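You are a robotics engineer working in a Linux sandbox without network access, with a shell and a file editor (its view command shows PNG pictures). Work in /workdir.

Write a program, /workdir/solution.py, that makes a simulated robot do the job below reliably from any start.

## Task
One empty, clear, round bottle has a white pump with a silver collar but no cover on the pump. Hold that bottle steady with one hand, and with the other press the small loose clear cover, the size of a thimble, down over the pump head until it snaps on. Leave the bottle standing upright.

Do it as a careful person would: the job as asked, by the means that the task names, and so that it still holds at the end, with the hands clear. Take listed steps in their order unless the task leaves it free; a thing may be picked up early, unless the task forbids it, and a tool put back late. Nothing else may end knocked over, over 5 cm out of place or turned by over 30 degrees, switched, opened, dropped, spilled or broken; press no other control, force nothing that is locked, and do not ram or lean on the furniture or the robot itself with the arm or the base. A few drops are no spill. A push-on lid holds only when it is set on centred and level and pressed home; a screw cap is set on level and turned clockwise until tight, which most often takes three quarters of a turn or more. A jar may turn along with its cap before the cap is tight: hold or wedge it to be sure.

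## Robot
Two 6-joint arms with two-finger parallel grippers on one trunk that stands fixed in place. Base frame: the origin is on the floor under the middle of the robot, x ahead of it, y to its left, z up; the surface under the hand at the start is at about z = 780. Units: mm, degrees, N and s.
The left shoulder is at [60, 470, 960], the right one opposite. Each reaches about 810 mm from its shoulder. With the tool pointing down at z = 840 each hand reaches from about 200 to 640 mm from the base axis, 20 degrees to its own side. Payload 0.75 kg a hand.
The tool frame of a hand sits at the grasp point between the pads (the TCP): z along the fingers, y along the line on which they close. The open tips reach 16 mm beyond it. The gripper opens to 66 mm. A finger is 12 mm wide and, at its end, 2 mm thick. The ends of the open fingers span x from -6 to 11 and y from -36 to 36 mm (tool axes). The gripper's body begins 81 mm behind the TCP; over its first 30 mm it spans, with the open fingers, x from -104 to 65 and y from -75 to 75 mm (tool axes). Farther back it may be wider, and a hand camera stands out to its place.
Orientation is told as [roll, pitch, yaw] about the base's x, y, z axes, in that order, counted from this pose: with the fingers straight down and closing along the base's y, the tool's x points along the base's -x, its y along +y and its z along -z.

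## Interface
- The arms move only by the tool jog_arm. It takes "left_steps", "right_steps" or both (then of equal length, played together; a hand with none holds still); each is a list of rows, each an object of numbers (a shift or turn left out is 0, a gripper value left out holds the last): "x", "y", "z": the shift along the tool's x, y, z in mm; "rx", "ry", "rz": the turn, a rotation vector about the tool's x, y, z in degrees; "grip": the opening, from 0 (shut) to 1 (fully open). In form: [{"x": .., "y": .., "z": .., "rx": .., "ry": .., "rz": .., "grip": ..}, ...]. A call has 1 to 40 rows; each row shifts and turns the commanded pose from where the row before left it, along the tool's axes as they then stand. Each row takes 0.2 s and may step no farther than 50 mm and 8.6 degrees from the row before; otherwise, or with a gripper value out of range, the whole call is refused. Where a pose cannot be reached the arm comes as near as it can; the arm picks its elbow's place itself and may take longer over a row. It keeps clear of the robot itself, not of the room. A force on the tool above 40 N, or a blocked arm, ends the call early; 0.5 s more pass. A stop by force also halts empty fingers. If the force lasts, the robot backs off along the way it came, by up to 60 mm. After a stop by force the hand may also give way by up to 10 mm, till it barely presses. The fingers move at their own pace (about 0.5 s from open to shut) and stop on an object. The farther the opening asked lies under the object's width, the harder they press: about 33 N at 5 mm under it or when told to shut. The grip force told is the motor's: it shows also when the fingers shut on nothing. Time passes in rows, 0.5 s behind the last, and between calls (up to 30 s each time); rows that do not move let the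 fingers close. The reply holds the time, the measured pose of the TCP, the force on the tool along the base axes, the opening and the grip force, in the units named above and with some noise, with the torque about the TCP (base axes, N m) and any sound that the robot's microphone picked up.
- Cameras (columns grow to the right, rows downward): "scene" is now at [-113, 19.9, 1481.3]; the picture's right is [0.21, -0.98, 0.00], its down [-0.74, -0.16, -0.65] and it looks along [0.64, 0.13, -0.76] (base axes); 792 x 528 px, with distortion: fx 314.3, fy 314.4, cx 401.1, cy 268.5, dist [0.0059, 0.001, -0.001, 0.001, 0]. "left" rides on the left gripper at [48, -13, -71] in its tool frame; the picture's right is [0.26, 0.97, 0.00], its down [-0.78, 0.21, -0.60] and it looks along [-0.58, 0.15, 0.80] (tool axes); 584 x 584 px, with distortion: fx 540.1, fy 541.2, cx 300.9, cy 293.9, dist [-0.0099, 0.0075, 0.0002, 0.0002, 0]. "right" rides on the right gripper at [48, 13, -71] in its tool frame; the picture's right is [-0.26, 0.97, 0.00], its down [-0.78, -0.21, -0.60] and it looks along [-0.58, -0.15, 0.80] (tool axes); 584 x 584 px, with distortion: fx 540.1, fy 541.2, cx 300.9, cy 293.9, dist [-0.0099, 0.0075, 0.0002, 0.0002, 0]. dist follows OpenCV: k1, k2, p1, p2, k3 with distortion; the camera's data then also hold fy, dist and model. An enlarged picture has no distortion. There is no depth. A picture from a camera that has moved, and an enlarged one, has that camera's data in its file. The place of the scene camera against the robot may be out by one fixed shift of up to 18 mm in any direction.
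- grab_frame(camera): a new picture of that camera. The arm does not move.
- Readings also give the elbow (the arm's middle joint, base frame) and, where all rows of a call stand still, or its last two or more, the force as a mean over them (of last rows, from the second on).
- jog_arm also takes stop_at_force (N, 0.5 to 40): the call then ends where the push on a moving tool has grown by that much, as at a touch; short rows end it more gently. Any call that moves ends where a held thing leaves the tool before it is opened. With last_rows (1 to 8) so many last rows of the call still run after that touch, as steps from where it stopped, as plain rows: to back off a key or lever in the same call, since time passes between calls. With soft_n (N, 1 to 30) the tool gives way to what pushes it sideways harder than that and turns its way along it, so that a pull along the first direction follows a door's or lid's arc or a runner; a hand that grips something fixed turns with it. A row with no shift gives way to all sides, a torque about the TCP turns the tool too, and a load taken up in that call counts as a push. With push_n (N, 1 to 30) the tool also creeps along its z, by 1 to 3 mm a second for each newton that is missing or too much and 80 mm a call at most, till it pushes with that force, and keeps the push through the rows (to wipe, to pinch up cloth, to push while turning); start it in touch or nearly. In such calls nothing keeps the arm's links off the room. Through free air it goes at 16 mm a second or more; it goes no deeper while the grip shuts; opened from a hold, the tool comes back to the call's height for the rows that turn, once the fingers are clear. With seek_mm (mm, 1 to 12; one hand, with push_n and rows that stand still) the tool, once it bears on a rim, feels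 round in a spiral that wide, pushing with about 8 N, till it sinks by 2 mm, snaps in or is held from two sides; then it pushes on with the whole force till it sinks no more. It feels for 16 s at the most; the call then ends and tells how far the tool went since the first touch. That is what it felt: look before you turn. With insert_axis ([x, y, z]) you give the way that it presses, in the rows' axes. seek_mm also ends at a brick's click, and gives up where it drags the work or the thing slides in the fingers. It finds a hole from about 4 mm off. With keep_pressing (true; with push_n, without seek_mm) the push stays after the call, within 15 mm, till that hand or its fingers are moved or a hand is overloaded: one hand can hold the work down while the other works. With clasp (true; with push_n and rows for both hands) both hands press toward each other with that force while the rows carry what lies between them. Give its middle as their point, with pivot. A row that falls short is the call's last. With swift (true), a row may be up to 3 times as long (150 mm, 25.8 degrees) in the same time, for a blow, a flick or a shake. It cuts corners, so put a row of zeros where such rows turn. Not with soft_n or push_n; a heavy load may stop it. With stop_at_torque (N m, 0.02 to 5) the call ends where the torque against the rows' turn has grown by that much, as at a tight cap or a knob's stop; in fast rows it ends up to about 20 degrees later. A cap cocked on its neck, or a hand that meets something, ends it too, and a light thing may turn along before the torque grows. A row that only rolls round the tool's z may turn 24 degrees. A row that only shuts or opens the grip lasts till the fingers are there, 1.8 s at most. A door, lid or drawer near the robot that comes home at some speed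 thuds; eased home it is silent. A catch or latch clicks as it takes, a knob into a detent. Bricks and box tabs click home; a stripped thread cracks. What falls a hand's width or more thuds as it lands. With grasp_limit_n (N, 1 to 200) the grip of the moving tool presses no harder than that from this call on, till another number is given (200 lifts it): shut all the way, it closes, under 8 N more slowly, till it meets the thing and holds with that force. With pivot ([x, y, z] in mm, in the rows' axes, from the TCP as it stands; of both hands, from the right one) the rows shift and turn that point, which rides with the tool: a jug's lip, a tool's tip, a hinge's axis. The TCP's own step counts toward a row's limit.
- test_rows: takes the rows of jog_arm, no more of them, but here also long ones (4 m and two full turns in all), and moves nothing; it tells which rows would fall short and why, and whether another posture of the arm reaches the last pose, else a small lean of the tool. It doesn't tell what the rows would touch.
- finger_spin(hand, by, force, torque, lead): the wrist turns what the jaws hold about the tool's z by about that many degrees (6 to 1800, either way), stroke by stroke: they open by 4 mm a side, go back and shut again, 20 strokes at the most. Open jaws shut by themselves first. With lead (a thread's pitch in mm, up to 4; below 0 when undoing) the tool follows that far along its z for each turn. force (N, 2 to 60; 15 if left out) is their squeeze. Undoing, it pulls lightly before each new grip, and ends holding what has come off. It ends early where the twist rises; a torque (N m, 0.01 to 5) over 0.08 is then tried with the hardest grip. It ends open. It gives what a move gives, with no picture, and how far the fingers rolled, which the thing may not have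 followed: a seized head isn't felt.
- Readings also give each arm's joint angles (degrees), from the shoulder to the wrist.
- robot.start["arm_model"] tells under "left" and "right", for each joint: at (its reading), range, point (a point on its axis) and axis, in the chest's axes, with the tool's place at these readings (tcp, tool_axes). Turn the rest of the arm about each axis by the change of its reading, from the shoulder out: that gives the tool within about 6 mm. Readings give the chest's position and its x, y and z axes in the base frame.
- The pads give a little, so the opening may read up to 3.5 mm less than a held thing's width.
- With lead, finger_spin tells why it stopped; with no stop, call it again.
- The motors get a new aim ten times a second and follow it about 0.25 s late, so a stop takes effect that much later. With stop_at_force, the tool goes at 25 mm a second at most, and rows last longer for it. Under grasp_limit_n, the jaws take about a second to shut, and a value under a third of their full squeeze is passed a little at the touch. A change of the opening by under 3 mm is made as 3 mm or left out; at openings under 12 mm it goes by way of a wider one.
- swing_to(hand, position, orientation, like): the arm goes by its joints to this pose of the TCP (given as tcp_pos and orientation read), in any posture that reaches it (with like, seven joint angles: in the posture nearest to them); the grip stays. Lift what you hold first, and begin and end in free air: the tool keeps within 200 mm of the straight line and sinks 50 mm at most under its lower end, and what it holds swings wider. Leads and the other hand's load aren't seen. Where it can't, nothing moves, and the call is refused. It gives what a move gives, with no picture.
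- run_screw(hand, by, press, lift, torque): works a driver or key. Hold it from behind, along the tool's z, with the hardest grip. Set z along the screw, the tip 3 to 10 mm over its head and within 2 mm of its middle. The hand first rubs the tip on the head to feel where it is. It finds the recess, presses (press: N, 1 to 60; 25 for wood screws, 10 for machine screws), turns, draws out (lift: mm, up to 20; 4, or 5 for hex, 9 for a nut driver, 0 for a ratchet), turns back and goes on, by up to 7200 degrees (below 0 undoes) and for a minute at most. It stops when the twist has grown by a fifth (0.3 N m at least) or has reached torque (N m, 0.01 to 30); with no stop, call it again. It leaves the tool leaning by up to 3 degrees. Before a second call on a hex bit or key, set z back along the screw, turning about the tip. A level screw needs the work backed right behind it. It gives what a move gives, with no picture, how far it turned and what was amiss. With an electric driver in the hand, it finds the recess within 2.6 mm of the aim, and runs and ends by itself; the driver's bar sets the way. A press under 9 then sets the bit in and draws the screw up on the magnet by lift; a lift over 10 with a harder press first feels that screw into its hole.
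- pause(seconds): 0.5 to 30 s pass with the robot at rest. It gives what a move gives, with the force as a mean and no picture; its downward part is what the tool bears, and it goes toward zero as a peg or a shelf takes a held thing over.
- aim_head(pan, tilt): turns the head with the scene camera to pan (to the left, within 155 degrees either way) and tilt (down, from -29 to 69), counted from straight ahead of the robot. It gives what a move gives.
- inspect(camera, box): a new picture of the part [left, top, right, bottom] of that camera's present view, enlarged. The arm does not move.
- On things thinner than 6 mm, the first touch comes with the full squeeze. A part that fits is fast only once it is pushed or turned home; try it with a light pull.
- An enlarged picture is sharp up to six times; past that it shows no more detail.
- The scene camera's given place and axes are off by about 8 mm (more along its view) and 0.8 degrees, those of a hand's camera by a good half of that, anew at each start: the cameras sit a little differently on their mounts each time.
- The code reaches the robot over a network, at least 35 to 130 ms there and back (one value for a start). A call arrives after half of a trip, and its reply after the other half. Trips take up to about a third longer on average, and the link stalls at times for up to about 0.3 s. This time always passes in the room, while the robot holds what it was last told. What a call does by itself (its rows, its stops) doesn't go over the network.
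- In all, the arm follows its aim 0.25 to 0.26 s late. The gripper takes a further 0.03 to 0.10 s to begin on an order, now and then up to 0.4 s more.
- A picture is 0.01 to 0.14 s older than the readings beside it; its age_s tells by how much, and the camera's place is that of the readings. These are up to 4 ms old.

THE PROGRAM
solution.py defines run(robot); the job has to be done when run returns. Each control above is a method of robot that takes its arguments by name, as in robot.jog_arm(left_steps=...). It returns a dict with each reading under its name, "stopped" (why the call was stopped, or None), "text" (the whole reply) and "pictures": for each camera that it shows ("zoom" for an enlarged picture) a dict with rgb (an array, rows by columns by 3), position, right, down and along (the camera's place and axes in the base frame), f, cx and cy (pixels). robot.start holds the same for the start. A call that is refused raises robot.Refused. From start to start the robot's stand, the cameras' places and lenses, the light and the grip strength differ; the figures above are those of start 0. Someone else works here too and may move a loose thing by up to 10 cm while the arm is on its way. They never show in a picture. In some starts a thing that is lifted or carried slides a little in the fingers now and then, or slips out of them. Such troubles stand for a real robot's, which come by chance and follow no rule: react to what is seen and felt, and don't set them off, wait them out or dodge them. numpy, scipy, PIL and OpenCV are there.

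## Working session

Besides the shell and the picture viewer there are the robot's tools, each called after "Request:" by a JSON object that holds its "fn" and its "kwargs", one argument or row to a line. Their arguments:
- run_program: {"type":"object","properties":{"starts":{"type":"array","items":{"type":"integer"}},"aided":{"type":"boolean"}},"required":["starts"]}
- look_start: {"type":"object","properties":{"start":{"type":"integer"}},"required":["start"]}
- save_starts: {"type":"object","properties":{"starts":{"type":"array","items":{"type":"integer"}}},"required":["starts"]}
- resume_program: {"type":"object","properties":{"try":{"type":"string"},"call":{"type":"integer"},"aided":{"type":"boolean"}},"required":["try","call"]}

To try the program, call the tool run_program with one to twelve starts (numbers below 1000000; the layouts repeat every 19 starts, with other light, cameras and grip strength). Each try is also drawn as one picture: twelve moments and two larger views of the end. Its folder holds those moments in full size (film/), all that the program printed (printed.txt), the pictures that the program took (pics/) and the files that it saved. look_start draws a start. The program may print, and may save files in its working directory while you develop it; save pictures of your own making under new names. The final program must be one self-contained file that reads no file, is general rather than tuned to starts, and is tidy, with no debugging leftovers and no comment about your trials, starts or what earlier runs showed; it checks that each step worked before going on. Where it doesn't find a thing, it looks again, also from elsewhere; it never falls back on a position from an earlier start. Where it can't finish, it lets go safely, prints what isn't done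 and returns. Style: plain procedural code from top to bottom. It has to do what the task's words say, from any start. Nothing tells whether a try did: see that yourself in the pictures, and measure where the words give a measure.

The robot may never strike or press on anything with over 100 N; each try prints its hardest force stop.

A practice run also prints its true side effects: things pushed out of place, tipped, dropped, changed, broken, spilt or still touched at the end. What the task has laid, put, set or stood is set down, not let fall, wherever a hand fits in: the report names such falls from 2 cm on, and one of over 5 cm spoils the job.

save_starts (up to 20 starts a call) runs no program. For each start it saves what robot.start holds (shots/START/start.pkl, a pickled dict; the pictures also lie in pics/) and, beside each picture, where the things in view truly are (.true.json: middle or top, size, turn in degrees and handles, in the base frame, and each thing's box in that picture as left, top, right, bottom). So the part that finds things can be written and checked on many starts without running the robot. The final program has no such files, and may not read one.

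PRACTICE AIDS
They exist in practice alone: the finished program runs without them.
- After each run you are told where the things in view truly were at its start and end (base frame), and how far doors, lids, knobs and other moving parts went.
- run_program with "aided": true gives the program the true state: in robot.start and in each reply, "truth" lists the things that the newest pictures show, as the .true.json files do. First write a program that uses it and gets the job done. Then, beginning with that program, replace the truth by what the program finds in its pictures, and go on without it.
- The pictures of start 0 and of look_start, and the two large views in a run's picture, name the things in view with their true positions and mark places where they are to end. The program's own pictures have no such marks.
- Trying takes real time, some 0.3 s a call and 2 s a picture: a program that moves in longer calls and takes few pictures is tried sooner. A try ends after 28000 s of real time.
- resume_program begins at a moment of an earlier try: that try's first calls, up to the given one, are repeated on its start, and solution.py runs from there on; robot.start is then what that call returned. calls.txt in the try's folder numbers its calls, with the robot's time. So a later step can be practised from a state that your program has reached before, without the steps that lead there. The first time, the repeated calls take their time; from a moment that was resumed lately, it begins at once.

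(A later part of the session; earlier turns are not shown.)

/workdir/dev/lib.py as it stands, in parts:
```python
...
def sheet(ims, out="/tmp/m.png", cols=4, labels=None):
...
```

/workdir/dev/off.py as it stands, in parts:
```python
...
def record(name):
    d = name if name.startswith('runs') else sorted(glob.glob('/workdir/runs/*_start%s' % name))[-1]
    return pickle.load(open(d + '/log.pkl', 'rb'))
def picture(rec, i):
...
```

```bash
cd /workdir/dev && cat p3_vision.py
```

```text
# ---------------------------------------------------------------- seeing

def project(picture, points):
    """Pixels of base-frame points."""
    offset = points - picture["position"]
    depth = np.maximum(offset @ picture["along"], 1.0)
    x, y = offset @ picture["right"] / depth, offset @ picture["down"] / depth
    k1, k2, p1, p2 = picture.get("dist", np.zeros(4))[:4]
    rr = np.minimum(x * x + y * y, 4.0)
    gain = 1 + k1 * rr + k2 * rr * rr
    x, y = x * gain + 2 * p1 * x * y + p2 * (rr + 2 * x * x), y * gain + p1 * (rr + 2 * y * y) + 2 * p2 * x * y
    return np.stack([picture["cx"] + picture["f"] * x, picture["cy"] + picture.get("fy", picture["f"]) * y], -1)


def on_level(picture, pixel, height):
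    """Where a pixel's line of sight comes to a height."""
    u, v = pixel
    for _ in range(3):
        way = picture["along"] + (picture["right"] * (u - picture["cx"]) + picture["down"] * (v - picture["cy"])) / picture["f"]
        u, v = np.add((u, v), pixel) - project(picture, picture["position"] + 100 * way)
    return picture["position"] + way * (height - picture["position"][2]) / min(way[2], -1e-3)


def round_outline(shape, eye):
    """Outline of a round thing in its own frame, seen from eye: points, tangents and which are not hidden."""
    reach, bearing = max(np.hypot(*eye[:2]), 1e-6), np.arctan2(eye[1], eye[0])
    points, tangents = [], []
    for r0, h0, r1, h1, count in shape["walls"]:
        share = np.tile(np.linspace(0, 1, count), 2)
        radius, height = r0 + (r1 - r0) * share, h0 + (h1 - h0) * share
        turn = bearing + np.arccos(np.minimum(radius / reach, 1.0)) * np.repeat([-1, 1], count)
        radial = np.column_stack([np.cos(turn), np.sin(turn), 0 * turn])
        points.append(np.outer(height, UP) + radius[:, None] * radial)
        tangents.append((h1 - h0) * UP + (r1 - r0) * radial)
    for half, radius, height, fillet, facing, count in shape["rims"]:
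        far = half == "far" or (half == "end" and (eye[2] - height) * facing > 0)
        turn = bearing + np.linspace(-1.2, 1.2, count) + np.pi * far
        radial = np.column_stack([np.cos(turn), np.sin(turn), 0 * turn])
        core = (height - facing * fillet) * UP + (radius - fillet) * radial
        tangents.append(np.cross(UP, radial))
        outward = unit(np.cross(tangents[-1], core - eye))
        points.append(core + fillet * facing * outward * np.sign(outward[:, 2:]))
    points, tangents = np.vstack(points), np.vstack(tangents)
    sight = points[:, None] + np.linspace(0, 30, 16)[None, :, None] * unit(eye - points)[:, None]
    out, level = np.hypot(sight[..., 0], sight[..., 1]), sight[..., 2]
    seen = np.ones(len(points), bool)
    for radius, bottom, top in shape["solids"]:
        seen &= ~np.any((out < radius - 0.4) & (level > bottom + 0.2) & (level < top - 0.2), 1)
    return points, tangents, seen


def outline(picture, shape, place, axes, squash=0.0):
    """Pixels and normals of a thing's outline, and which are not hidden. Squash narrows it along its own y."""
    frame = axes * [1, 1 - squash, 1]
    if "edges" in shape:
        points = np.vstack([np.linspace(a, b, count) for a, b, count in shape["edges"]])
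        tangents = np.vstack([np.tile(np.subtract(b, a), (count, 1)) for a, b, count in shape["edges"]])
        seen = np.ones(len(points), bool)
    else:
        points, tangents, seen = round_outline(shape, np.linalg.solve(frame, picture["position"] - place))
    pixels = project(picture, place + points @ frame.T)
    along = unit(project(picture, place + (points + 0.05 * unit(tangents)) @ frame.T) - pixels + 1e-12)
    return pixels, along[:, ::-1] * [1, -1], seen


def in_view(picture, pixels):
    return np.all((pixels > 3) & (pixels < np.array(picture["rgb"].shape[1::-1]) - 4), -1)


def edge_field(rgb, blur, floor=2.0):
    """Edge direction (as a doubled angle) times a strength that levels off above floor."""
    soft = cv2.GaussianBlur(rgb.astype(np.float32), (0, 0), blur)
    gx, gy = cv2.Sobel(soft, -1, 1, 0) / 8, cv2.Sobel(soft, -1, 0, 1) / 8
    xx, xy, yy = (gx * gx).sum(-1), (gx * gy).sum(-1), (gy * gy).sum(-1)
    norm = xx + yy + floor * floor
    return (xx - yy) / norm, 2 * xy / norm


def match(field, pixels, normals, reach):
    """Mean agreement of an outline with the edges, for every pixel shift up to reach."""
    size = 2 * reach + 1
    total = np.zeros((size, size), np.float32)
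    rows, columns = field[0].shape
    for (u, v), (nu, nv) in zip(np.round(pixels).astype(int) - reach, normals.tolist()):
        u0, v0, u1, v1 = max(u, 0), max(v, 0), min(u + size, columns), min(v + size, rows)
        if u1 > u0 and v1 > v0:
            part = np.s_[v0:v1, u0:u1]
            total[v0 - v:v1 - v, u0 - u:u1 - u] += (nu * nu - nv * nv) * field[0][part] + 2 * nu * nv * field[1][part]
    return total / len(pixels)


def search(picture, shape, place, axes, reach_mm, squash=0.0, blur=1.5):
    """The place within reach_mm where the outline agrees best with the edges, and its score."""
    field = edge_field(picture["rgb"], blur)
    distance = np.linalg.norm(place - picture["position"])
    reach, steps = int(reach_mm * picture["f"] / distance), int(np.ceil(reach_mm / distance / 0.025))
    best = (place, -1.0)
    for scale in np.exp(0.025 * np.arange(-steps, steps + 1)):
        trial = picture["position"] + (place - picture["position"]) * scale
        pixels, normals, seen = outline(picture, shape, trial, axes, squash)
        score = match(field, pixels[seen], normals[seen], reach)
        v, u = np.unravel_index(score.argmax(), score.shape)
        if score[v, u] > best[1]:
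            mm_a_pixel = (trial - picture["position"]) @ picture["along"] / picture["f"]
            best = (trial + ((u - reach) * picture["right"] + (v - reach) * picture["down"]) * mm_a_pixel, score[v, u])
    return best


def scan(picture, shape, height, axes, tile=24):
    """The places in the whole picture, at one height, where the outline agrees best with the edges; best first."""
    field = edge_field(picture["rgb"], 1.0)
    found = []
    for v in range(tile, picture["rgb"].shape[0] + tile, 2 * tile):
        for u in range(tile, picture["rgb"].shape[1] + tile, 2 * tile):
            middle = on_level(picture, (u, v), height)
            if np.linalg.norm(middle[:2]) < 1000:
                pixels, normals, seen = outline(picture, shape, middle, axes)
                score = match(field, pixels[seen], normals[seen], tile)
                dv, du = np.unravel_index(score.argmax(), score.shape)
                found.append((score.max(), on_level(picture, (u + du - tile, v + dv - tile), height)))
    best = []
    for score, place in sorted(found, key=lambda item: -item[0]):
        if len(best) < 6 and all(np.linalg.norm(place - other) > 20 for _, other in best):
            best.append((score, place))
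    return best


def find_edges(image, pixels, normals, span):
    """Offset along each normal to the nearest clear edge, and that edge's weight."""
    steps = np.arange(-span - 1.5, span + 1.75, 0.5)
    values = 0.0
    for slide in range(-2, 3):
        at = pixels[:, None] + normals[:, None] * steps[None, :, None] + slide * normals[:, None, ::-1] * [-1, 1]
        values = values + cv2.remap(image, at.astype(np.float32), None, cv2.INTER_LINEAR, borderMode=cv2.BORDER_REPLICATE) / 5
    slope = np.linalg.norm(values[:, 2:] - values[:, :-2], axis=-1)
    peak = (slope[:, 1:-1] >= slope[:, :-2]) & (slope[:, 1:-1] > slope[:, 2:])
    merit = peak * np.sqrt(slope[:, 1:-1]) * np.exp(-0.5 * (steps[2:-2] / (0.7 * span)) ** 2)
    k, i = merit.argmax(1), np.arange(len(pixels))
    a, b, c = slope[i, k], slope[i, k + 1], slope[i, k + 2]
    offset = steps[k + 2] + 0.25 * (a - c) / np.minimum(a - 2 * b + c, -1e-6)
    found = merit.max(1) > 0
    return found * offset, found * b * b / (b * b + 9.0)


def refine(picture, shape, place, axes, squash=0.0, sigmas=(30, 3, 1e-4), spans=(6, 5, 4, 3, 3, 2, 2, 2)):
    """Fit a thing to the edges; sigmas bound its shift, turn and squash. Quality is the share of its outline on edges."""
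    image = cv2.GaussianBlur(picture["rgb"].astype(np.float32), (0, 0), 0.8)
    nudges = np.diag([0.02] * 6 + [1e-3])
    prior = np.diag(1 / np.repeat(sigmas, (3, 3, 1)) ** 2)
    state = np.zeros(7)

    def moved(by):
        return place + by[:3], axes @ Rotation.from_rotvec(by[3:6], degrees=True).as_matrix(), squash + by[6]

    for span in spans:
        pixels, normals, seen = outline(picture, shape, *moved(state))
        seen = seen & in_view(picture, pixels)
        if seen.sum() < 30:
            return dict(place=place, axes=axes, squash=squash, quality=0.0)
        offsets, weights = find_edges(image, pixels[seen], normals[seen], span)
        shifts = [(outline(picture, shape, *moved(state + nudge))[0] - pixels) / nudge.sum() for nudge in nudges]
        jacobian = np.sum(np.array(shifts) * normals, -1).T[seen]
        weights = weights * (np.abs(jacobian[:, :6]).max(1) < 50)
        step = np.zeros(7)
        for _ in range(5):
            trust = weights / (1 + ((offsets - jacobian @ step) / (0.25 * span)) ** 2)
            step = np.linalg.solve(jacobian.T * trust @ jacobian + prior, jacobian.T @ (trust * offsets) - prior @ state)
        state = state + step
    quality = np.mean(weights * (np.abs(offsets - jacobian @ step) < 0.8))
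    return dict(zip(("place", "axes", "squash", "quality"), (*moved(state), quality)))


def locate(picture, shape, guess, reach_mm, sigmas=(30, 3, 1e-4)):
    """Find a thing within reach_mm of a guess, and fit it."""
    squash = guess.get("squash", 0.0)
    place, score = search(picture, shape, guess["place"], guess["axes"], reach_mm, squash)
    return dict(refine(picture, shape, place, guess["axes"], squash, sigmas), score=score)


def camera_axes(picture):
    return np.column_stack([picture["right"], picture["down"], picture["along"]])


def look(rig, hand):
    """A picture from a hand's camera, with the camera's place put right and the tool's pose that goes with it."""
    picture = rig["robot"].grab_frame(camera=hand)["pictures"][hand]
    mount = rig["mount"][hand]
    axes = camera_axes(picture) @ mount["axes"].T
    place = picture["position"] - axes @ mount["given"]
    return dict(picture, position=place + axes @ mount["true"], tool=(place, axes))


def find_mount(rig, hand, picture):
    """How a camera sits on its hand: as given, and as the open fingers in its picture tell."""
    place, axes = pose(rig, hand)
    rough = search(picture, FINGERS, place, axes, 20, blur=2.0)[0]
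    fingers = refine(picture, FINGERS, rough, axes, 0.0, (30, 1.5, 1e-4), (10, 8, 5, 3, 2, 2))
    return {"axes": axes.T @ camera_axes(picture), "given": axes.T @ (picture["position"] - place),
            "true": axes.T @ (picture["position"] - fingers["place"]), "quality": fingers["quality"]}


def into_tool(thing, tool):
    return dict(thing, place=tool[1].T @ (thing["place"] - tool[0]), axes=tool[1].T @ thing["axes"])


def out_of_tool(thing, tool):
    return dict(thing, place=tool[0] + tool[1] @ thing["place"], axes=tool[1] @ thing["axes"])
```

```bash
cd /workdir/dev && cat p4_job.py wrap.py build.sh off.py
```

```text
# ---------------------------------------------------------------- the job

def park(rig, hand):
    command(rig, hand, np.array([300.0, 270.0 if hand == "left" else -270.0, 1060.0]), DOWN)


def zoom_on(rig, point, spread=0.36):
    """An enlarged scene picture round a point; spread is half its width over its distance."""
    way = point - rig["robot"].start["pictures"]["scene"]["position"]
    pan, tilt = np.degrees([np.arctan2(way[1], way[0]), np.arctan2(-way[2], np.hypot(*way[:2]))])
    rig["now"] = rig["robot"].aim_head(pan=float(pan), tilt=float(min(tilt, 68)))
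    picture = rig["robot"].grab_frame(camera="scene")["pictures"]["scene"]
    middle, half = project(picture, point), picture["f"] * spread * np.array([1, 2 / 3])
    box = np.clip([middle - half, middle + half], 0, picture["rgb"].shape[1::-1])
    return rig["robot"].inspect(camera="scene", box=box.astype(int).ravel().tolist())["pictures"]["zoom"]


def best_in(picture, rough_shape, shape, height, keep):
    best = (0.0, None)
    for score, place in scan(picture, rough_shape, height, np.eye(3)):
        if keep(place):
            merit = (score + refine(picture, shape, place, np.eye(3), 0.0, (5, 1, 1e-4), (2, 2, 2))["quality"]) / 2
            best = max(best, (merit, place), key=lambda item: item[0])
    note("scene", best)
    return best[1] if best[0] > 0.6 else None


def survey(rig):
    picture = zoom_on(rig, np.array([440.0, -20.0, 820.0]))
    top = best_in(picture, PUMP, BOTTLE, TABLE + PUMP_HEIGHT, lambda place: True)
    behind_pump = on_level(picture, project(picture, top - 20 * UP), TABLE)
    spot = best_in(picture, COVER, COVER, TABLE, lambda place: np.linalg.norm(place - behind_pump) > 50)
    return spot, top


def bearing(hand, point):
    return np.degrees(np.arctan2(point[1] - (470 if hand == "left" else -470), point[0] - 60))


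def pick_cover(rig, spot):
    heading = bearing("right", spot) - 35
    grasp = tool_axes(heading, 48)
    back = behind(grasp)
    set_grip(rig, "right", 1.0, 12)
    command(rig, "right", spot + 70 * back + 110 * UP, grasp)
    cover = {"place": spot, "axes": yaw(heading)}
    for reach, away, above in ((60, 45, 31), (12, 15, 14), (8, 0, 0), (6, None, None)):
        cover = locate(look(rig, "right"), COVER, cover, reach)
        if cover["quality"] < 0.6:
            command(rig, "right", pose(rig, "right")[0] + 100 * UP, grasp)
            return None
        level = turn_between(UP, cover["axes"][:, 2])
        if away is not None:
            steer(rig, "right", cover["place"] + level @ ((19 + above) * UP + away * back - grasp @ PADS), level @ grasp)
    trim(rig, "right", PADS, cover["place"] + 19 * cover["axes"][:, 2], 1.0, 2.0)
    set_grip(rig, "right", 0.0, 12)
    picture = look(rig, "right")
    cover = locate(picture, COVER, dict(cover, squash=squash_at(rig)), 4, (30, 3, 0.02))
    held = into_tool(cover, picture["tool"])
    note("held", held["place"].round(1), held["axes"][:, 2].round(3), gap(rig, "right"))
    place, axes = pose(rig, "right")
    steer(rig, "right", place + 25 * UP, axes)
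    return held


def squash_at(rig):
    return float(np.clip((21.1 - gap(rig, "right")) / 21.6, 0, 0.2))


def see_held(rig, picture, held):
    guess = dict(out_of_tool(held, picture["tool"]), squash=squash_at(rig))
    still = refine(picture, COVER, guess["place"], guess["axes"], guess["squash"], (0.02, 0.1, 0.01), (2, 2))
    tries = [locate(picture, COVER, dict(guess, axes=guess["axes"] @ Rotation.from_euler("y", tilt, degrees=True).as_matrix()), 7, (30, 4, 0.01))
             for tilt in (0, -8, 8)]
    moved = max(tries, key=lambda fit: fit["quality"])
    cover = into_tool(moved, picture["tool"]) if moved["quality"] > still["quality"] + 0.12 else held
    other = into_tool(moved, picture["tool"])
    note("held", cover["place"].round(1), cover["axes"][:, 2].round(3), gap(rig, "right"), "still %.2f moved %.2f" % (still["quality"], moved["quality"]), other["place"].round(1), other["axes"][:, 2].round(3))
    if cover is not held:
        print("SLID", (cover["place"] - held["place"]).round(1), round(angle_between(cover["axes"][:, 2], held["axes"][:, 2]), 1), "still %.2f moved %.2f" % (still["quality"], moved["quality"]), "pic", picture["index"])
    return cover


def hold_bottle(rig, top):
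    heading = bearing("left", top) + 15
    grasp = tool_axes(heading, 3)
    back = behind(grasp)
    command(rig, "left", top + 140 * back + 20 * UP, tool_axes(heading + 8, 20))
    command(rig, "left", top + 100 * back - 55 * UP, grasp)
    bottle = {"place": top, "axes": yaw(heading)}
    for reach, away in ((60, 45), (12, 12), (8, 0), (6, None)):
        bottle = locate(look(rig, "left"), BOTTLE, bottle, reach)
        if bottle["quality"] < 0.55:
            command(rig, "left", top + 100 * back - 55 * UP, grasp)
            command(rig, "left", top + 140 * back + 20 * UP, tool_axes(heading + 8, 20))
            return None
        level = turn_between(UP, bottle["axes"][:, 2])
        if away is not None:
            steer(rig, "left", bottle["place"] + level @ (-74 * UP + away * back - grasp @ PADS), level @ grasp)
    trim(rig, "left", PADS, bottle["place"] - 74 * bottle["axes"][:, 2], 1.2, 5.0)
    set_grip(rig, "left", 0.0, 15)
    locate(look(rig, "left"), BOTTLE, bottle, 5)
    return bottle


def set_cover(rig, held, top):
    heading = bearing("right", top)
    grasp = tool_axes(heading, 48)
    back = behind(grasp)
    command(rig, "right", top + 55 * back + 30 * UP - grasp @ held["place"], grasp)
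    pump = {"place": top, "axes": yaw(heading)}
    for reach, away, above in ((40, 15, 18), (8, 0, 11)):
        picture = look(rig, "right")
        if gap(rig, "right") < 15:
            return None
        held, pump = see_held(rig, picture, held), locate(picture, PUMP, pump, reach)
        axes = pose(rig, "right")[1]
        axes = turn_between(axes @ held["axes"][:, 2], pump["axes"][:, 2]) @ axes
        steer(rig, "right", pump["place"] + above * pump["axes"][:, 2] + away * back - axes @ held["place"], axes)
    for above, sigma in ((4, 2), (-5, 2), (-12, 0.2), (-21, 0.2)):
        for _ in range(4):
            picture = look(rig, "right")
            if gap(rig, "right") < 15:
                return None
            held, pump = see_held(rig, picture, held), locate(picture, PUMP, pump, 3, (30, sigma, 1e-4))
            off = pump["axes"].T @ (out_of_tool(held, picture["tool"])["place"] - pump["place"])
            note("off", off.round(1), "true", true_off())
            if above == 4 or np.hypot(*off[:2]) < 0.8 or above < -6:
                break
            trim(rig, "right", held["place"], pump["place"] + max(off[2], 4) * pump["axes"][:, 2])
        trim(rig, "right", held["place"], pump["place"] + above * pump["axes"][:, 2], tries=4 if above > 0 else 2)
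    set_grip(rig, "right", 0.6, 12)
    picture = look(rig, "right")
    pump = locate(picture, PUMP, pump, 4, (30, 0.5, 1e-4))
    cover = locate(picture, COVER, dict(pump, place=pump["place"] - 22.3 * pump["axes"][:, 2]), 8)
    note("set", (pump["axes"].T @ (cover["place"] - pump["place"])).round(1), true_off())
    return pump


def press_cover(rig, pump):
    axis = pump["axes"][:, 2]
    crown = pump["place"] + (COVER_HEIGHT - 22.3) * axis
    axes = pose(rig, "right")[1]
    steer(rig, "right", crown + 24 * axis - axes @ FINGERTIP, axes)
    set_grip(rig, "right", 0.0, 12)
    steer(rig, "right", crown + 10 * axis - axes @ FINGERTIP, axes)
    look(rig, "right")
    trim(rig, "right", FINGERTIP, crown + 4 * axis, 0.8)
    trim(rig, "right", FINGERTIP, crown - 1 * axis, tries=1)
    rest = rig["aim"]["right"]
    snapped = False
    for k in range(12):
        moving = bear_down(rig, "right", 4)
        place, tool = pose(rig, "right")
        note("press", 4 * k + 4, (place + tool @ FINGERTIP - crown).round(1), rig["now"]["right_force"])
        snapped = "snap" in rig["now"]["text"]
        if snapped or not moving or rig["now"]["right_force"][2] > 36:
            break
    print("press", 4 * k + 4, rig["now"]["right_force"])
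    if moving:
        command(rig, "right", *rest, 10.0)
    steer(rig, "right", crown + 20 * axis - axes @ FINGERTIP, axes)
    return snapped


def run(robot):
    start = robot.start
    rig = {"robot": robot, "now": start, "model": {}, "aim": {}, "mount": {}}
    for hand in ("left", "right"):
        rig["model"][hand] = dict(start["arm_model"][hand], chest=start["chest position"])
        rig["aim"][hand] = pose(rig, hand)
        rig["mount"][hand] = find_mount(rig, hand, start["pictures"][hand])
    for attempt in range(3):
        park(rig, "left")
        park(rig, "right")
        spot, top = survey(rig)
        held = pick_cover(rig, spot)
        if held is not None:
            break
        print("cover not where it was")
    else:
        return
    held = see_held(rig, look(rig, "right"), held)
    place, axes = pose(rig, "right")
    command(rig, "right", place + [0, -60, 145], axes)
    held = see_held(rig, look(rig, "right"), held)
    for attempt in range(3):
        if gap(rig, "right") < 15:
            park(rig, "right"); survey(rig)
            print("LOST"); return
        bottle = hold_bottle(rig, top)
        if bottle is not None:
            break
        print("bottle not where it was")
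        park(rig, "left")
        spot, top = survey(rig)
    pump = set_cover(rig, held, bottle["place"])
    if pump is None:
        park(rig, "right"); survey(rig)
        print("LOST"); return
    snapped = press_cover(rig, pump)
    place, axes = pose(rig, "right")
    command(rig, "right", place + 50 * behind(axes), axes)
    set_grip(rig, "right", 1.0, 12)
    set_grip(rig, "left", 1.0, 15)
    place, axes = pose(rig, "left")
    command(rig, "left", place + 80 * behind(axes) + 10 * UP, axes)
    look(rig, "right")
    print("RESULT snapped", snapped)


# ================================================================ diagnostics (development only)
import pickle, sys, traceback
TRUE = {}
RECORD = {"calls": [], "pics": [], "fits": []}
NAMES = {id(v): k for k, v in list(globals().items()) if isinstance(v, dict) and ("walls" in v or "edges" in v)}
TRACE = open("trace.txt", "w")
_print = print
def print(*a):
    _print(*a); _print(*a, file=TRACE, flush=True)
def trace(*a):
    _print(*a, file=TRACE, flush=True)
def note(*a):
    trace("   ", *a)
def true_off():
    return (yaw(-42) @ (TRUE["cap"] - TRUE["pump"] - 93.7 * UP)).round(1) if "cap" in TRUE else None
def caller(skip=()):
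    f, names = sys._getframe(2), []
    while f and len(names) < 4 and f.f_code.co_name not in ("_run", "run"):
        if not f.f_code.co_name.startswith("_") and f.f_code.co_name not in ("call", "<listcomp>", "<genexpr>"): names.append(f.f_code.co_name)
        f = f.f_back
    return "/".join(names[::-1])
def _truth(r):
    for name, key in (("overcap", "cap"), ("treatment pump", "pump")):
        for t in r.get("truth") or []:
            if t["name"] == name and abs(t["centre"][1] + 50) < 260:
                c = np.array(t["centre"], float)
                if key not in TRUE or np.abs(c - TRUE[key]).max() > 3 or abs(t["tilt"] - TRUE[key + "_tilt"]) > 3:
                    trace("  TRUTH", key, t["centre"], "tilt", t["tilt"])
                if key in TRUE and np.abs(c - TRUE[key]).max() > 12 and c[2] < (800 if key == "cap" else 2000):
                    print("  MOVED", key, TRUE[key], "->", c, "tilt", t["tilt"], "call", len(RECORD["calls"]) + 1)
                TRUE[key], TRUE[key + "_tilt"] = c, t["tilt"]
class Proxy:
    def __init__(self, robot):
        self._r, self.start, self.Refused = robot, robot.start, robot.Refused
        _truth(robot.start)
    def __getattr__(self, name):
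        def call(**k):
            r = getattr(self._r, name)(**k)
            _truth(r)
            who = caller()
            RECORD["calls"].append((name, who, k, {a: b for a, b in r.items() if a not in ("pictures", "truth")}, dict(RIG.get("aim", {}))))
            extra = [l for l in r["text"].split("\n") if l.startswith("heard")]
            if r["stopped"] or extra:
                print("  CALL", len(RECORD["calls"]), who, "STOP", r["stopped"], extra)
            for cam, pic in (r.get("pictures") or {}).items():
                pic["index"] = len(RECORD["pics"])
                RECORD["pics"].append(dict({a: b for a, b in pic.items() if a != "rgb"}, png=cv2.imencode(".png", pic["rgb"])[1], cam=cam, who=who, true=dict(TRUE), call=len(RECORD["calls"]),
                                           pose=pose(RIG, cam) if cam in ("left", "right") else None, gap=gap(RIG, cam) if cam in ("left", "right") else None))
            return r
        return call
RIG = {}
_pose = pose
def pose(rig, hand):
    global RIG
    RIG = rig
    return _pose(rig, hand)
_locate0 = locate
def _locate(picture, shape, guess, *a, **k):
    f = _locate0(picture, shape, guess, *a, **k)
    RECORD["fits"].append((picture.get("index"), NAMES.get(id(shape)), guess, a, k, f))
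    if picture.get("index") is not None: RECORD["pics"][picture["index"]].update(used=picture["position"], tool=picture.get("tool"))
    trace("  pic %s %s %s: %s lean %s sq %.3f score %.2f q %.2f" % (picture.get("index"), caller(), NAMES.get(id(shape)), f["place"].round(1), np.degrees(f["axes"][:2, 2]).round(1), f["squash"], f["score"], f["quality"]))
    return f
locate = _locate
_trim0 = trim
def _trim(rig, hand, point, goal, *a, **k):
    n = len(RECORD["calls"]); p, R = pose(rig, hand); before = goal - p - R @ point
    out = _trim0(rig, hand, point, goal, *a, **k)
    p, R = pose(rig, hand)
    trace("      trim", before.round(1), "->", (goal - p - R @ point).round(1), "in", len(RECORD["calls"]) - n, "call", len(RECORD["calls"]))
    return out
trim = _trim
_steer0 = steer
def _steer(rig, hand, place, axes, *a, **k):
    out = _steer0(rig, hand, place, axes, *a, **k)
    p, R = pose(rig, hand)
    trace("      steer miss", (place - p).round(1), Rotation.from_matrix(axes @ R.T).as_rotvec(degrees=True).round(1), "call", len(RECORD["calls"]))
    return out
steer = _steer
_run0 = run
def run(robot):
    np.set_printoptions(suppress=True, linewidth=200)
    try:
        _run0(Proxy(robot))
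    except Exception:
        print(traceback.format_exc())
    finally:
        RECORD["mount"], RECORD["model"] = RIG.get("mount"), RIG.get("model")
        pickle.dump(RECORD, open("log.pkl", "wb"))
        print("END", TRUE.get("cap"), TRUE.get("cap_tilt"), TRUE.get("pump"), TRUE.get("pump_tilt"), "calls", len(RECORD["calls"]), "pics", len(RECORD["pics"]))
#!/bin/bash
cd /workdir
cat dev/p1_head.py dev/p2_motion.py dev/p3_vision.py dev/p4_job.py > dev/core.py
if [ "$1" = final ]; then cp dev/core.py solution.py; else cat dev/core.py dev/wrap.py > solution.py; fi
python3 -c "import ast;ast.parse(open('solution.py').read())"
import sys, pickle, glob; sys.path.insert(0, '/workdir/dev')
from core import *
from tools import draw, sheet
import tools; tools.np = np; tools.cv2 = cv2
np.set_printoptions(suppress=True, linewidth=200, precision=2)
def record(name):
    d = name if name.startswith('runs') else sorted(glob.glob('/workdir/runs/*_start%s' % name))[-1]
    return pickle.load(open(d + '/log.pkl', 'rb'))
def picture(rec, i):
    p = dict(rec['pics'][i]); p['rgb'] = cv2.imdecode(p['png'], 1)
    if p['cam'] in ('left', 'right'):
        m = rec['mount'][p['cam']]
        if isinstance(m, dict):
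            axes = camera_axes(p) @ m['axes'].T; place = p['position'] - axes @ m['given']
            p.update(position=place + axes @ m['true'], tool=(place, axes))
        else: p['position'] = p['position'] + p['pose'][1] @ m
    return p
def pts(pic, shape, f):
    px, n, seen = outline(pic, shape, f['place'], f['axes'], f.get('squash', 0)); return px[seen]
def gamma(pic, g=0.6):
    return dict(pic, rgb=(255 * (pic['rgb'] / 255.) ** g).astype(np.uint8))
```

```bash
cd /workdir && cat dev/tools.py && ls runs | tail -30 && ls runs/$(ls runs | tail -1) && cat runs/$(ls runs | grep start17 | tail -1)/trace.txt
```

```text
import json, glob, os
from PIL import Image
def load(path):
    pic = json.load(open(path[:-4] + ".json"))
    pic = {k: (np.array(v, float) if isinstance(v, list) else v) for k, v in pic.items()}
    pic["rgb"] = np.array(Image.open(path).convert("RGB"))
    return pic
def draw(pic, pts_list, scale=2, margin=25, size=None):
    allp = np.vstack([p for p, c in pts_list])
    H, W = pic["rgb"].shape[:2]
    x0, y0 = np.maximum(allp.min(0) - margin, 0).astype(int); x1, y1 = np.minimum(allp.max(0) + margin, [W, H]).astype(int)
    if x1 - x0 < 10 or y1 - y0 < 10: x0, y0, x1, y1 = 0, 0, W, H
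    if size: scale = size / max(x1 - x0, y1 - y0)
    im = cv2.resize(np.ascontiguousarray(pic["rgb"][y0:y1, x0:x1]), None, fx=scale, fy=scale, interpolation=cv2.INTER_CUBIC)
    for pts, col in pts_list:
        for p in pts:
            c = ((p - [x0, y0] + 0.5) * scale - 0.5) * 16
            cv2.circle(im, (int(c[0]), int(c[1])), 16, col, -1, cv2.LINE_AA, 4)
    return im
def sheet(ims, out="/tmp/m.png", cols=4, labels=None):
    w = max(i.shape[1] for i in ims); h = max(i.shape[0] for i in ims)
    S = np.zeros((h * ((len(ims) + cols - 1) // cols), w * cols, 3), np.uint8)
    for k, im in enumerate(ims):
        y, x = k // cols * h, k % cols * w
        S[y:y + im.shape[0], x:x + im.shape[1]] = im
        if labels: cv2.putText(S, str(labels[k]), (x + 2, y + 12), 0, 0.4, (255, 255, 0), 1, cv2.LINE_AA)
    Image.fromarray(S).save(out)
002_start0
003_start0
004_start1
004_start2
004_start3
006_start0
007_start0
008_start0
009_start0
010_start4
010_start5
010_start6
011_start10
011_start11
011_start12
011_start13
011_start14
011_start15
011_start16
011_start17
011_start18
011_start7
011_start8
011_start9
calls.txt
film
film.png
log.pkl
pics
printed.txt
solution.py
trace.txt
  TRUTH cap [340.0, -100.0, 794.0] tilt 0
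  TRUTH pump [500.0, -70.0, 853.0] tilt 0
    scene (np.float32(0.75337744), array([501.48678776, -71.3871105 , 933.        ]))
    scene (np.float32(0.8964167), array([ 344.4382024 , -101.96130502,  780.        ]))
  pic 2 pick_cover COVER: [337.4 -96.9 779.8] lean [ 0.3 -0.3] sq -0.000 score 0.39 q 0.99
      steer miss [1.9 3.6 5.6] [ 1.   0.1 -0.5] call 9
  pic 3 pick_cover COVER: [334.7 -99.  778.8] lean [ 1.6 -0.4] sq -0.000 score 0.93 q 0.94
      steer miss [-0.6 -1.  -2.3] [0.2 0.1 0. ] call 11
  pic 4 pick_cover COVER: [335.  -98.8 779.1] lean [ 1.8 -0.5] sq -0.000 score 0.93 q 0.93
      steer miss [ 0.8 -0.2 -0.4] [ 0.3 -0.2  0.2] call 13
  pic 5 pick_cover COVER: [334.9 -99.5 778.6] lean [ 1.7 -0.6] sq -0.000 score 0.93 q 0.92
      trim [ 0.7 -0.9 -0.9] -> [-0.4 -0.1 -0.4] in 4 call 18
  pic 6 pick_cover COVER: [ 335.3 -101.8  778.9] lean [1.5 0.3] sq 0.048 score 0.95 q 0.92
    held [14.  -0.3 15.9] [-0.673 -0.01  -0.74 ] 20.0
  TRUTH cap [340.0, -102.0, 817.0] tilt 1
      steer miss [ 0.5 -0.8  1.8] [-0.4 -0.1  0.1] call 21
  pic 7 see_held COVER: [ 334.8 -100.9  803.1] lean [ 1.4 -0.2] sq 0.049 score 0.91 q 0.92
  pic 7 see_held COVER: [ 334.8 -100.9  803.1] lean [ 1.3 -0.2] sq 0.049 score 0.72 q 0.92
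  pic 7 see_held COVER: [ 334.8 -100.9  803.1] lean [ 1.4 -0.2] sq 0.050 score 0.70 q 0.92
    held [14.  -0.3 15.9] [-0.673 -0.01  -0.74 ] 20.0 still 0.92 moved 0.92 [14.1 -0.3 15.8] [-0.671 -0.009 -0.741]
  TRUTH cap [338.0, -161.0, 954.0] tilt 1
  pic 8 see_held COVER: [ 335.1 -160.   940.2] lean [1.5 0.3] sq 0.053 score 0.81 q 0.81
  pic 8 see_held COVER: [ 335.2 -160.   940.2] lean [1.4 0.2] sq 0.052 score 0.66 q 0.81
  pic 8 see_held COVER: [ 337.5 -159.7  938.8] lean [1.7 0.2] sq 0.028 score 0.62 q 0.73
    held [14.  -0.3 15.9] [-0.673 -0.01  -0.74 ] 20.0 still 0.82 moved 0.81 [14.1 -0.3 15.8] [-0.671 -0.013 -0.741]
  pic 9 hold_bottle BOTTLE: [500.8 -72.6 945.7] lean [-2.9  2.1] sq 0.000 score 0.68 q 0.87
      steer miss [-0.1  0.3 -0.7] [0.3 0.5 0.1] call 28
  pic 10 hold_bottle BOTTLE: [500.5 -71.1 942.7] lean [-2.6  2. ] sq 0.000 score 0.72 q 0.90
      steer miss [-0.2  0.9  1.4] [-0.  -0.   0.2] call 30
  pic 11 hold_bottle BOTTLE: [501.2 -70.1 941. ] lean [-2.5  1.8] sq -0.000 score 0.68 q 0.83
      steer miss [ 0.3  0.5 -0.5] [0.2 0.1 0.2] call 32
  pic 12 hold_bottle BOTTLE: [501.3 -69.9 940.9] lean [-2.4  1.7] sq -0.000 score 0.68 q 0.83
      trim [ 0.2  0.8 -0.7] -> [ 0.2  0.8 -0.7] in 0 call 33
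  pic 13 hold_bottle BOTTLE: [502.  -69.1 943.9] lean [-2.9  2.3] sq -0.000 score 0.67 q 0.69
  TRUTH cap [461.0, -109.0, 987.0] tilt 1
  pic 14 set_cover/see_held COVER: [ 462.5 -105.9  971.6] lean [-0.6 -0.9] sq 0.060 score 0.66 q 0.57
  pic 14 set_cover/see_held COVER: [ 462.8 -105.7  971.5] lean [-1.8 -1.8] sq 0.059 score 0.63 q 0.54
  pic 14 set_cover/see_held COVER: [ 459.5 -108.5  972.4] lean [ 0.6 -0. ] sq 0.050 score 0.58 q 0.68
    held [14.  -0.3 15.9] [-0.673 -0.01  -0.74 ] 20.0 still 0.68 moved 0.68 [14.1 -0.3 15.8] [-0.678 -0.009 -0.735]
  pic 14 set_cover PUMP: [498.6 -68.2 934.7] lean [-0. -0.] sq -0.000 score 0.86 q 0.92
  TRUTH cap [491.0, -80.0, 967.0] tilt 1
      steer miss [-1.6  0.1 -0.7] [-0.3 -0.3  0. ] call 38
  pic 15 set_cover/see_held COVER: [488.4 -79.2 952.6] lean [0.7 0.2] sq 0.051 score 0.65 q 0.70
  pic 15 set_cover/see_held COVER: [488.9 -78.8 952.4] lean [-0.6 -0.8] sq 0.048 score 0.63 q 0.69
  pic 15 set_cover/see_held COVER: [490.6 -77.2 952.3] lean [3.7 2.2] sq 0.060 score 0.59 q 0.56
    held [14.  -0.3 15.9] [-0.673 -0.01  -0.74 ] 20.0 still 0.68 moved 0.70 [14.3 -0.3 15.6] [-0.679 -0.009 -0.734]
  pic 15 set_cover PUMP: [498.  -68.4 933.5] lean [-0.3  0.4] sq -0.000 score 0.68 q 0.96
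  TRUTH cap [499.0, -69.0, 958.0] tilt 1
      steer miss [ 0.3 -0.4 -0.2] [0.1 0.1 0.1] call 40
  pic 16 set_cover/see_held COVER: [497.  -68.6 944.2] lean [-0.5  0.6] sq 0.050 score 0.67 q 0.69
  pic 16 set_cover/see_held COVER: [500.1 -66.  943.3] lean [-7.1 -2.7] sq 0.062 score 0.62 q 0.46
  pic 16 set_cover/see_held COVER: [496.9 -68.7 944.3] lean [-0.2  0.8] sq 0.051 score 0.58 q 0.69
    held [14.  -0.3 15.9] [-0.673 -0.01  -0.74 ] 20.0 still 0.70 moved 0.69 [14.2 -0.3 15.7] [-0.677 -0.008 -0.736]
  pic 16 set_cover PUMP: [497.7 -68.3 933.7] lean [-0.5  0.1] sq -0.000 score 0.64 q 0.94
    off [-0.6  0.2 10.5] true [ 0.   0.  10.3]
  TRUTH cap [500.0, -69.0, 954.0] tilt 1
      trim [ 0.1 -0.3 -6.9] -> [ 0.2 -0.2  0.4] in 2 call 43
  pic 17 set_cover/see_held COVER: [495.8 -69.3 937. ] lean [-1.2  0.6] sq 0.035 score 0.66 q 0.64
  pic 17 set_cover/see_held COVER: [499.3 -66.5 936.1] lean [-5.3 -1.1] sq 0.034 score 0.62 q 0.50
  pic 17 set_cover/see_held COVER: [498.2 -67.1 932.8] lean [8.8 6.3] sq 0.019 score 0.62 q 0.46
    held [14.  -0.3 15.9] [-0.673 -0.01  -0.74 ] 20.5 still 0.70 moved 0.64 [15.2 -0.1 14.5] [-0.658 -0.    -0.753]
  pic 17 set_cover PUMP: [497.7 -68.3 933.4] lean [-0.4  0.2] sq -0.000 score 0.71 q 0.92
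    off [-0.3  0.4  3.4] true [0.  0.  3.3]
  TRUTH cap [500.0, -69.0, 941.0] tilt 1
      trim [ 0.2 -0.2 -8.9] -> [-0.4  0.4  1.1] in 2 call 46
  pic 18 set_cover/see_held COVER: [497.5 -69.5 926.9] lean [0.7 1.9] sq 0.005 score 0.73 q 0.72
  pic 18 set_cover/see_held COVER: [497.9 -69.2 926.8] lean [0.  1.4] sq 0.002 score 0.66 q 0.71
  pic 18 set_cover/see_held COVER: [497.3 -69.6 927. ] lean [1.1 2.1] sq 0.006 score 0.68 q 0.71
    held [14.  -0.3 15.9] [-0.673 -0.01  -0.74 ] 20.9 still 0.70 moved 0.72 [14.2 -0.3 15.7] [-0.675 -0.006 -0.738]
  pic 18 set_cover PUMP: [497.7 -68.7 933.5] lean [-0.3  0. ] sq 0.000 score 0.67 q 0.79
    off [-0.4 -0.3 -6.5] true [ 0.   0.  -5.7]
  TRUTH cap [500.0, -70.0, 934.0] tilt 2
      trim [-0.4  0.  -5.9] -> [0.6 0.2 0.8] in 2 call 49
  pic 19 set_cover/see_held COVER: [495.8 -70.3 920.6] lean [2.3 2.8] sq 0.012 score 0.78 q 0.69
  pic 19 set_cover/see_held COVER: [497.5 -69.3 920.1] lean [-1.2  1. ] sq 0.001 score 0.73 q 0.68
  pic 19 set_cover/see_held COVER: [495.9 -70.1 921. ] lean [5.7 4.5] sq 0.000 score 0.72 q 0.67
    held [14.  -0.3 15.9] [-0.673 -0.01  -0.74 ] 20.9 still 0.64 moved 0.69 [14.7 -0.2 15. ] [-0.69  -0.011 -0.723]
  pic 19 set_cover PUMP: [497.4 -69.2 933.2] lean [-0.2 -0. ] sq -0.000 score 0.78 q 0.88
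    off [ -0.9   0.2 -12.8] true [  0.    0.  -12.7]
  TRUTH cap [501.0, -69.0, 925.0] tilt 2
      trim [ 0.4 -0.2 -8.4] -> [-0.8 -0.7  1.2] in 2 call 52
  pic 20 set_cover PUMP: [498.  -68.9 933.1] lean [-0.2 -0. ] sq 0.000 score 0.79 q 0.85
  pic 20 set_cover COVER: [498.6 -68.8 910.5] lean [-1.7 -0.5] sq 0.000 score 0.78 q 0.64
    set [  0.5  -0.2 -22.6] [ -1.4  -0.1 -21.7]
      steer miss [0.9 1.2 8.4] [ 0.6 -0.7 -0.1] call 55
      steer miss [-2.3 -0.6 -8.5] [-0.4  0.6  0.2] call 57
      trim [ -2.5  -0.7 -14.5] -> [-0.7  1.5  1.9] in 4 call 62
      trim [-0.7  1.5 -3.1] -> [-0.7  0.4 -2.5] in 1 call 63
    press 4 [ 0.7  0.3 -0.4] [0.6, -0.6, 10.1]
    press 8 [ 0.2  0.5 -0.8] [-10.6, -9.9, 6.0]
  CALL 66 press_cover/bear_down/command STOP None ['heard: snap']
    press 12 [ 0.5  0.4 -1.8] [4.7, 4.2, 17.0]
press 12 [4.7, 4.2, 17.0]
      steer miss [1.4 1.8 7.4] [ 1.  -1.   0.1] call 68
RESULT snapped True
END [501. -70. 924.] 0 [501. -70. 853.] 0 calls 73 pics 23
```

```bash
cd /workdir && for s in 7 8 9 11 13 14 15 16 18; do echo "== $s"; grep -E "pic|scene" runs/011_start$s/trace.txt | head -14 | cut -c1-140; done
```

```text
== 7
    scene (np.float32(0.7771177), array([528.05332854, -27.27125759, 933.        ]))
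    scene (np.float32(0.93153465), array([358.91670865, -59.08823539, 780.        ]))
  pic 2 pick_cover COVER: [381.  -61.1 824.3] lean [-1.2 -1.8] sq 0.000 score 0.35 q 0.42
    scene (np.float32(0.7665367), array([528.05332854, -27.27125759, 933.        ]))
    scene (np.float32(0.93541104), array([358.91670865, -59.08823539, 780.        ]))
  pic 5 pick_cover COVER: [381.1 -59.9 822.4] lean [-2.2 -2. ] sq 0.000 score 0.35 q 0.43
    scene (np.float32(0.77203983), array([528.05332854, -27.27125759, 933.        ]))
    scene (np.float32(0.9340981), array([358.91670865, -59.08823539, 780.        ]))
  pic 8 pick_cover COVER: [382.1 -60.9 822.8] lean [-2.8 -2.3] sq -0.000 score 0.35 q 0.46
END [340. -50. 794.] 0 [500. -20. 853.] 0 calls 27 pics 9
== 8
    scene (np.float32(0.82666314), array([526.43122486, -51.53274755, 933.        ]))
    scene (np.float32(0.9318342), array([357.9186764 , -83.41278885, 780.        ]))
  pic 2 pick_cover COVER: [354.1 -63.1 839.5] lean [-0.7  0.2] sq 0.000 score 0.28 q 0.28
    scene (np.float32(0.82918215), array([526.43122486, -51.53274755, 933.        ]))
    scene (np.float32(0.9347116), array([357.91092836, -84.18270407, 780.        ]))
  pic 5 pick_cover COVER: [366.5 -60.5 835.3] lean [0.5 0.5] sq 0.000 score 0.30 q 0.26
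    scene (np.float32(0.8294563), array([526.43122486, -51.53274755, 933.        ]))
    scene (np.float32(0.9313536), array([357.91092836, -84.18270407, 780.        ]))
  pic 8 pick_cover COVER: [374.6 -78.6 827.1] lean [-0.6  0.1] sq 0.000 score 0.31 q 0.41
END [ 340. -100.  794.] 0 [500. -70. 853.] 0 calls 27 pics 9
== 9
    scene (np.float32(0.79854774), array([568.22642979, -68.83496062, 933.        ]))
    scene (np.float32(0.91403747), array([404.45432748, -99.54063428, 780.        ]))
  pic 2 pick_cover COVER: [430.5 -98.4 822.9] lean [2.4 1.7] sq -0.000 score 0.26 q 0.44
    scene (np.float32(0.7986412), array([568.25261542, -69.46380421, 933.        ]))
    scene (np.float32(0.91642344), array([403.46857612, -99.3303366 , 780.        ]))
  pic 5 pick_cover COVER: [446.8 -74.4 814.5] lean [0.2 0.8] sq -0.000 score 0.21 q 0.28
    scene (np.float32(0.80212283), array([568.25261542, -69.46380421, 933.        ]))
    scene (np.float32(0.9293446), array([403.46857612, -99.3303366 , 780.        ]))
  pic 8 pick_cover COVER: [430.6 -99.2 822.5] lean [1.4 1.2] sq -0.000 score 0.27 q 0.45
END [ 390. -100.  794.] 0 [550. -70. 853.] 0 calls 27 pics 9
== 11
    scene (np.float32(0.76878685), array([503.76187223, -49.84798608, 933.        ]))
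    scene (np.float32(0.91618145), array([337.28510391, -79.37847873, 780.        ]))
  pic 2 pick_cover COVER: [302.8 -57.9 858.7] lean [ 2.2 -2.8] sq 0.000 score 0.17 q 0.23
    scene (np.float32(0.7981349), array([503.7552597 , -49.84756219, 933.        ]))
    scene (np.float32(0.9175457), array([338.1724177 , -79.46197684, 780.        ]))
  pic 5 pick_cover COVER: [305.7 -70.9 857.4] lean [ 2.4 -1.5] sq 0.000 score 0.18 q 0.31
    scene (np.float32(0.78345144), array([503.7552597 , -49.84756219, 933.        ]))
    scene (np.float32(0.91699237), array([338.1724177 , -79.46197684, 780.        ]))
  pic 8 pick_cover COVER: [307.2 -71.5 856.6] lean [ 0.3 -2.7] sq 0.000 score 0.18 q 0.26
END [ 340. -100.  794.] 0 [500. -70. 853.] 0 calls 27 pics 9
== 13
    scene (np.float32(0.763106), array([507.7668427 , -10.54199173, 933.        ]))
    scene (np.float32(0.9048475), array([342.92272771, -40.45227777, 780.        ]))
  pic 2 pick_cover COVER: [344.6 -37.3 768.9] lean [0. 0.] sq 0.000 score 0.37 q 0.00
    scene (np.float32(0.7425738), array([507.76020637, -10.60380192, 933.        ]))
    scene (np.float32(0.9065021), array([342.91785094, -40.49769809, 780.        ]))
  pic 5 pick_cover COVER: [344.5 -37.6 768.5] lean [0. 0.] sq 0.000 score 0.34 q 0.00
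    scene (np.float32(0.7536815), array([507.76020637, -10.60380192, 933.        ]))
    scene (np.float32(0.90502536), array([342.91785094, -40.49769809, 780.        ]))
  pic 8 pick_cover COVER: [344.5 -37.6 768.6] lean [0. 0.] sq 0.000 score 0.30 q 0.00
END [340. -50. 794.] 0 [500. -20. 853.] 0 calls 27 pics 9
== 14
    scene (np.float32(0.77657676), array([500.56488687, -74.60341641, 933.        ]))
    scene (np.float32(0.93524563), array([ 332.21800434, -104.22762259,  780.        ]))
  pic 2 pick_cover COVER: [ 374.6 -106.9  765.9] lean [ 0.4 -0.2] sq -0.000 score 0.13 q 0.29
    scene (np.float32(0.77619076), array([500.47553114, -74.5949855 , 933.        ]))
    scene (np.float32(0.9353084), array([ 332.16433738, -104.22138638,  780.        ]))
  pic 5 pick_cover COVER: [ 358.2 -110.5  779.9] lean [-0.7 -1.1] sq -0.000 score 0.16 q 0.24
    scene (np.float32(0.77876675), array([500.47553114, -74.5949855 , 933.        ]))
    scene (np.float32(0.92994356), array([ 332.16433738, -104.22138638,  780.        ]))
  pic 8 pick_cover COVER: [ 361.7 -109.3  777. ] lean [ 0.3 -0.6] sq -0.000 score 0.15 q 0.31
END [ 340. -100.  794.] 0 [500. -70. 853.] 0 calls 27 pics 9
== 15
    scene (np.float32(0.7529466), array([503.00246582, -27.29206903, 933.        ]))
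    scene (np.float32(0.8919605), array([340.16120393, -55.64838785, 780.        ]))
  pic 2 pick_cover COVER: [346.1 -45.  787.5] lean [0.2 0.7] sq -0.000 score 0.80 q 0.91
  pic 3 pick_cover COVER: [344.1 -43.7 786.6] lean [0.1 0.4] sq -0.000 score 0.92 q 0.90
  pic 4 pick_cover COVER: [344.2 -44.  785.5] lean [0.3 0.4] sq -0.000 score 0.93 q 0.92
  pic 5 pick_cover COVER: [343.8 -43.9 784.2] lean [0.1 0.3] sq -0.000 score 0.92 q 0.92
  pic 6 pick_cover COVER: [343.4 -42.9 785.3] lean [-0.  -0.4] sq 0.050 score 0.93 q 0.91
  pic 7 see_held COVER: [343.5 -44.5 807.1] lean [-0.2 -0. ] sq 0.048 score 0.90 q 0.90
  pic 7 see_held COVER: [343.5 -44.5 807.1] lean [-0.3 -0. ] sq 0.048 score 0.74 q 0.90
  pic 7 see_held COVER: [343.4 -44.5 807.1] lean [-0.1 -0. ] sq 0.048 score 0.73 q 0.90
  pic 8 see_held COVER: [ 344.1 -102.2  942. ] lean [0.5 0.3] sq 0.051 score 0.81 q 0.78
  pic 8 see_held COVER: [ 344.3 -102.2  941.9] lean [0.1 0.3] sq 0.050 score 0.71 q 0.77
  pic 8 see_held COVER: [ 344.  -102.2  942. ] lean [0.8 0.4] sq 0.051 score 0.63 q 0.80
  pic 9 hold_bottle BOTTLE: [488.8 -53.4 950.9] lean [-3.   1.7] sq 0.000 score 0.64 q 0.45
== 16
    scene (np.float32(0.8261937), array([521.36018036, -71.04027851, 933.        ]))
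    scene (np.float32(0.9363849), array([ 356.4407913 , -104.54746427,  780.        ]))
  pic 2 pick_cover COVER: [355.4 -86.9 786.1] lean [-2.   5.2] sq -0.000 score 0.36 q 0.88
  pic 3 pick_cover COVER: [344.8 -83.1 790. ] lean [-3.5  4.4] sq -0.000 score 0.90 q 0.93
  pic 4 pick_cover COVER: [344.8 -84.3 788.9] lean [-3.5  4.3] sq -0.000 score 0.92 q 0.92
  pic 5 pick_cover COVER: [343.6 -85.2 786.9] lean [-3.5  4.3] sq -0.000 score 0.88 q 0.92
  pic 6 pick_cover COVER: [343.5 -86.5 787.6] lean [-3.6  4.5] sq 0.049 score 0.91 q 0.91
  pic 7 see_held COVER: [343.3 -86.7 806.9] lean [-3.8  4.3] sq 0.053 score 0.84 q 0.87
  pic 7 see_held COVER: [343.3 -86.7 806.9] lean [-3.9  4.3] sq 0.053 score 0.70 q 0.88
  pic 7 see_held COVER: [348.2 -86.6 803.2] lean [2.3 4.8] sq 0.029 score 0.65 q 0.60
  pic 8 see_held COVER: [ 341.8 -144.5  942. ] lean [-3.6  5. ] sq 0.054 score 0.76 q 0.80
  pic 8 see_held COVER: [ 341.8 -144.5  942. ] lean [-3.8  4.9] sq 0.053 score 0.70 q 0.78
  pic 8 see_held COVER: [ 346.7 -144.1  941.8] lean [-1.6  5.1] sq 0.046 score 0.57 q 0.66
  pic 9 hold_bottle BOTTLE: [504.3 -92.8 946.1] lean [-8.3  3.1] sq 0.000 score 0.53 q 0.46
== 18
    scene (np.float32(0.7838603), array([499.98247205, -71.8196716 , 933.        ]))
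    scene (np.float32(0.9240674), array([ 330.41153928, -103.56709176,  780.        ]))
  pic 2 pick_cover COVER: [ 346.6 -111.9  780.7] lean [1.3 2.2] sq 0.000 score 0.76 q 0.92
  pic 3 pick_cover COVER: [ 346.7 -109.2  781. ] lean [1.  2.3] sq -0.000 score 0.93 q 0.92
  pic 4 pick_cover COVER: [ 346.6 -108.4  780.9] lean [1.1 2.1] sq -0.000 score 0.93 q 0.92
  pic 5 pick_cover COVER: [ 346.6 -107.5  780.9] lean [1. 2.] sq -0.000 score 0.93 q 0.91
  pic 6 pick_cover COVER: [ 347.  -107.2  780.8] lean [0.8 1.8] sq 0.043 score 0.94 q 0.92
  pic 7 see_held COVER: [ 346.3 -107.2  804.2] lean [0.5 1.6] sq 0.048 score 0.91 q 0.90
  pic 7 see_held COVER: [ 346.3 -107.2  804.2] lean [0.5 1.6] sq 0.048 score 0.75 q 0.90
  pic 7 see_held COVER: [ 346.3 -107.2  804.2] lean [0.6 1.6] sq 0.048 score 0.66 q 0.90
  pic 8 see_held COVER: [ 344.5 -167.3  939.4] lean [0.8 2.7] sq 0.051 score 0.85 q 0.85
  pic 8 see_held COVER: [ 344.6 -167.3  939.3] lean [0.7 2.6] sq 0.051 score 0.73 q 0.85
  pic 8 see_held COVER: [ 344.7 -167.4  937. ] lean [11.7  6.4] sq 0.050 score 0.61 q 0.41
  pic 9 hold_bottle BOTTLE: [486.7 -96.5 944.5] lean [-6.4  2.2] sq 0.000 score 0.64 q 0.63
```

```bash
cd /workdir && cat > /tmp/a.py <<'E'
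import sys; sys.path.insert(0,'/workdir/dev')
from off import *
ims=[];lab=[]
for s in (7,8,9,11,13,14):
    r=record('runs/011_start%d'%s)
    p=picture(r,2); ims.append(cv2.resize(p['rgb'],(400,400))); lab.append(s)
sheet(ims,cols=3,labels=lab)
E
python3 /tmp/a.py
```

```text
(no output)
```

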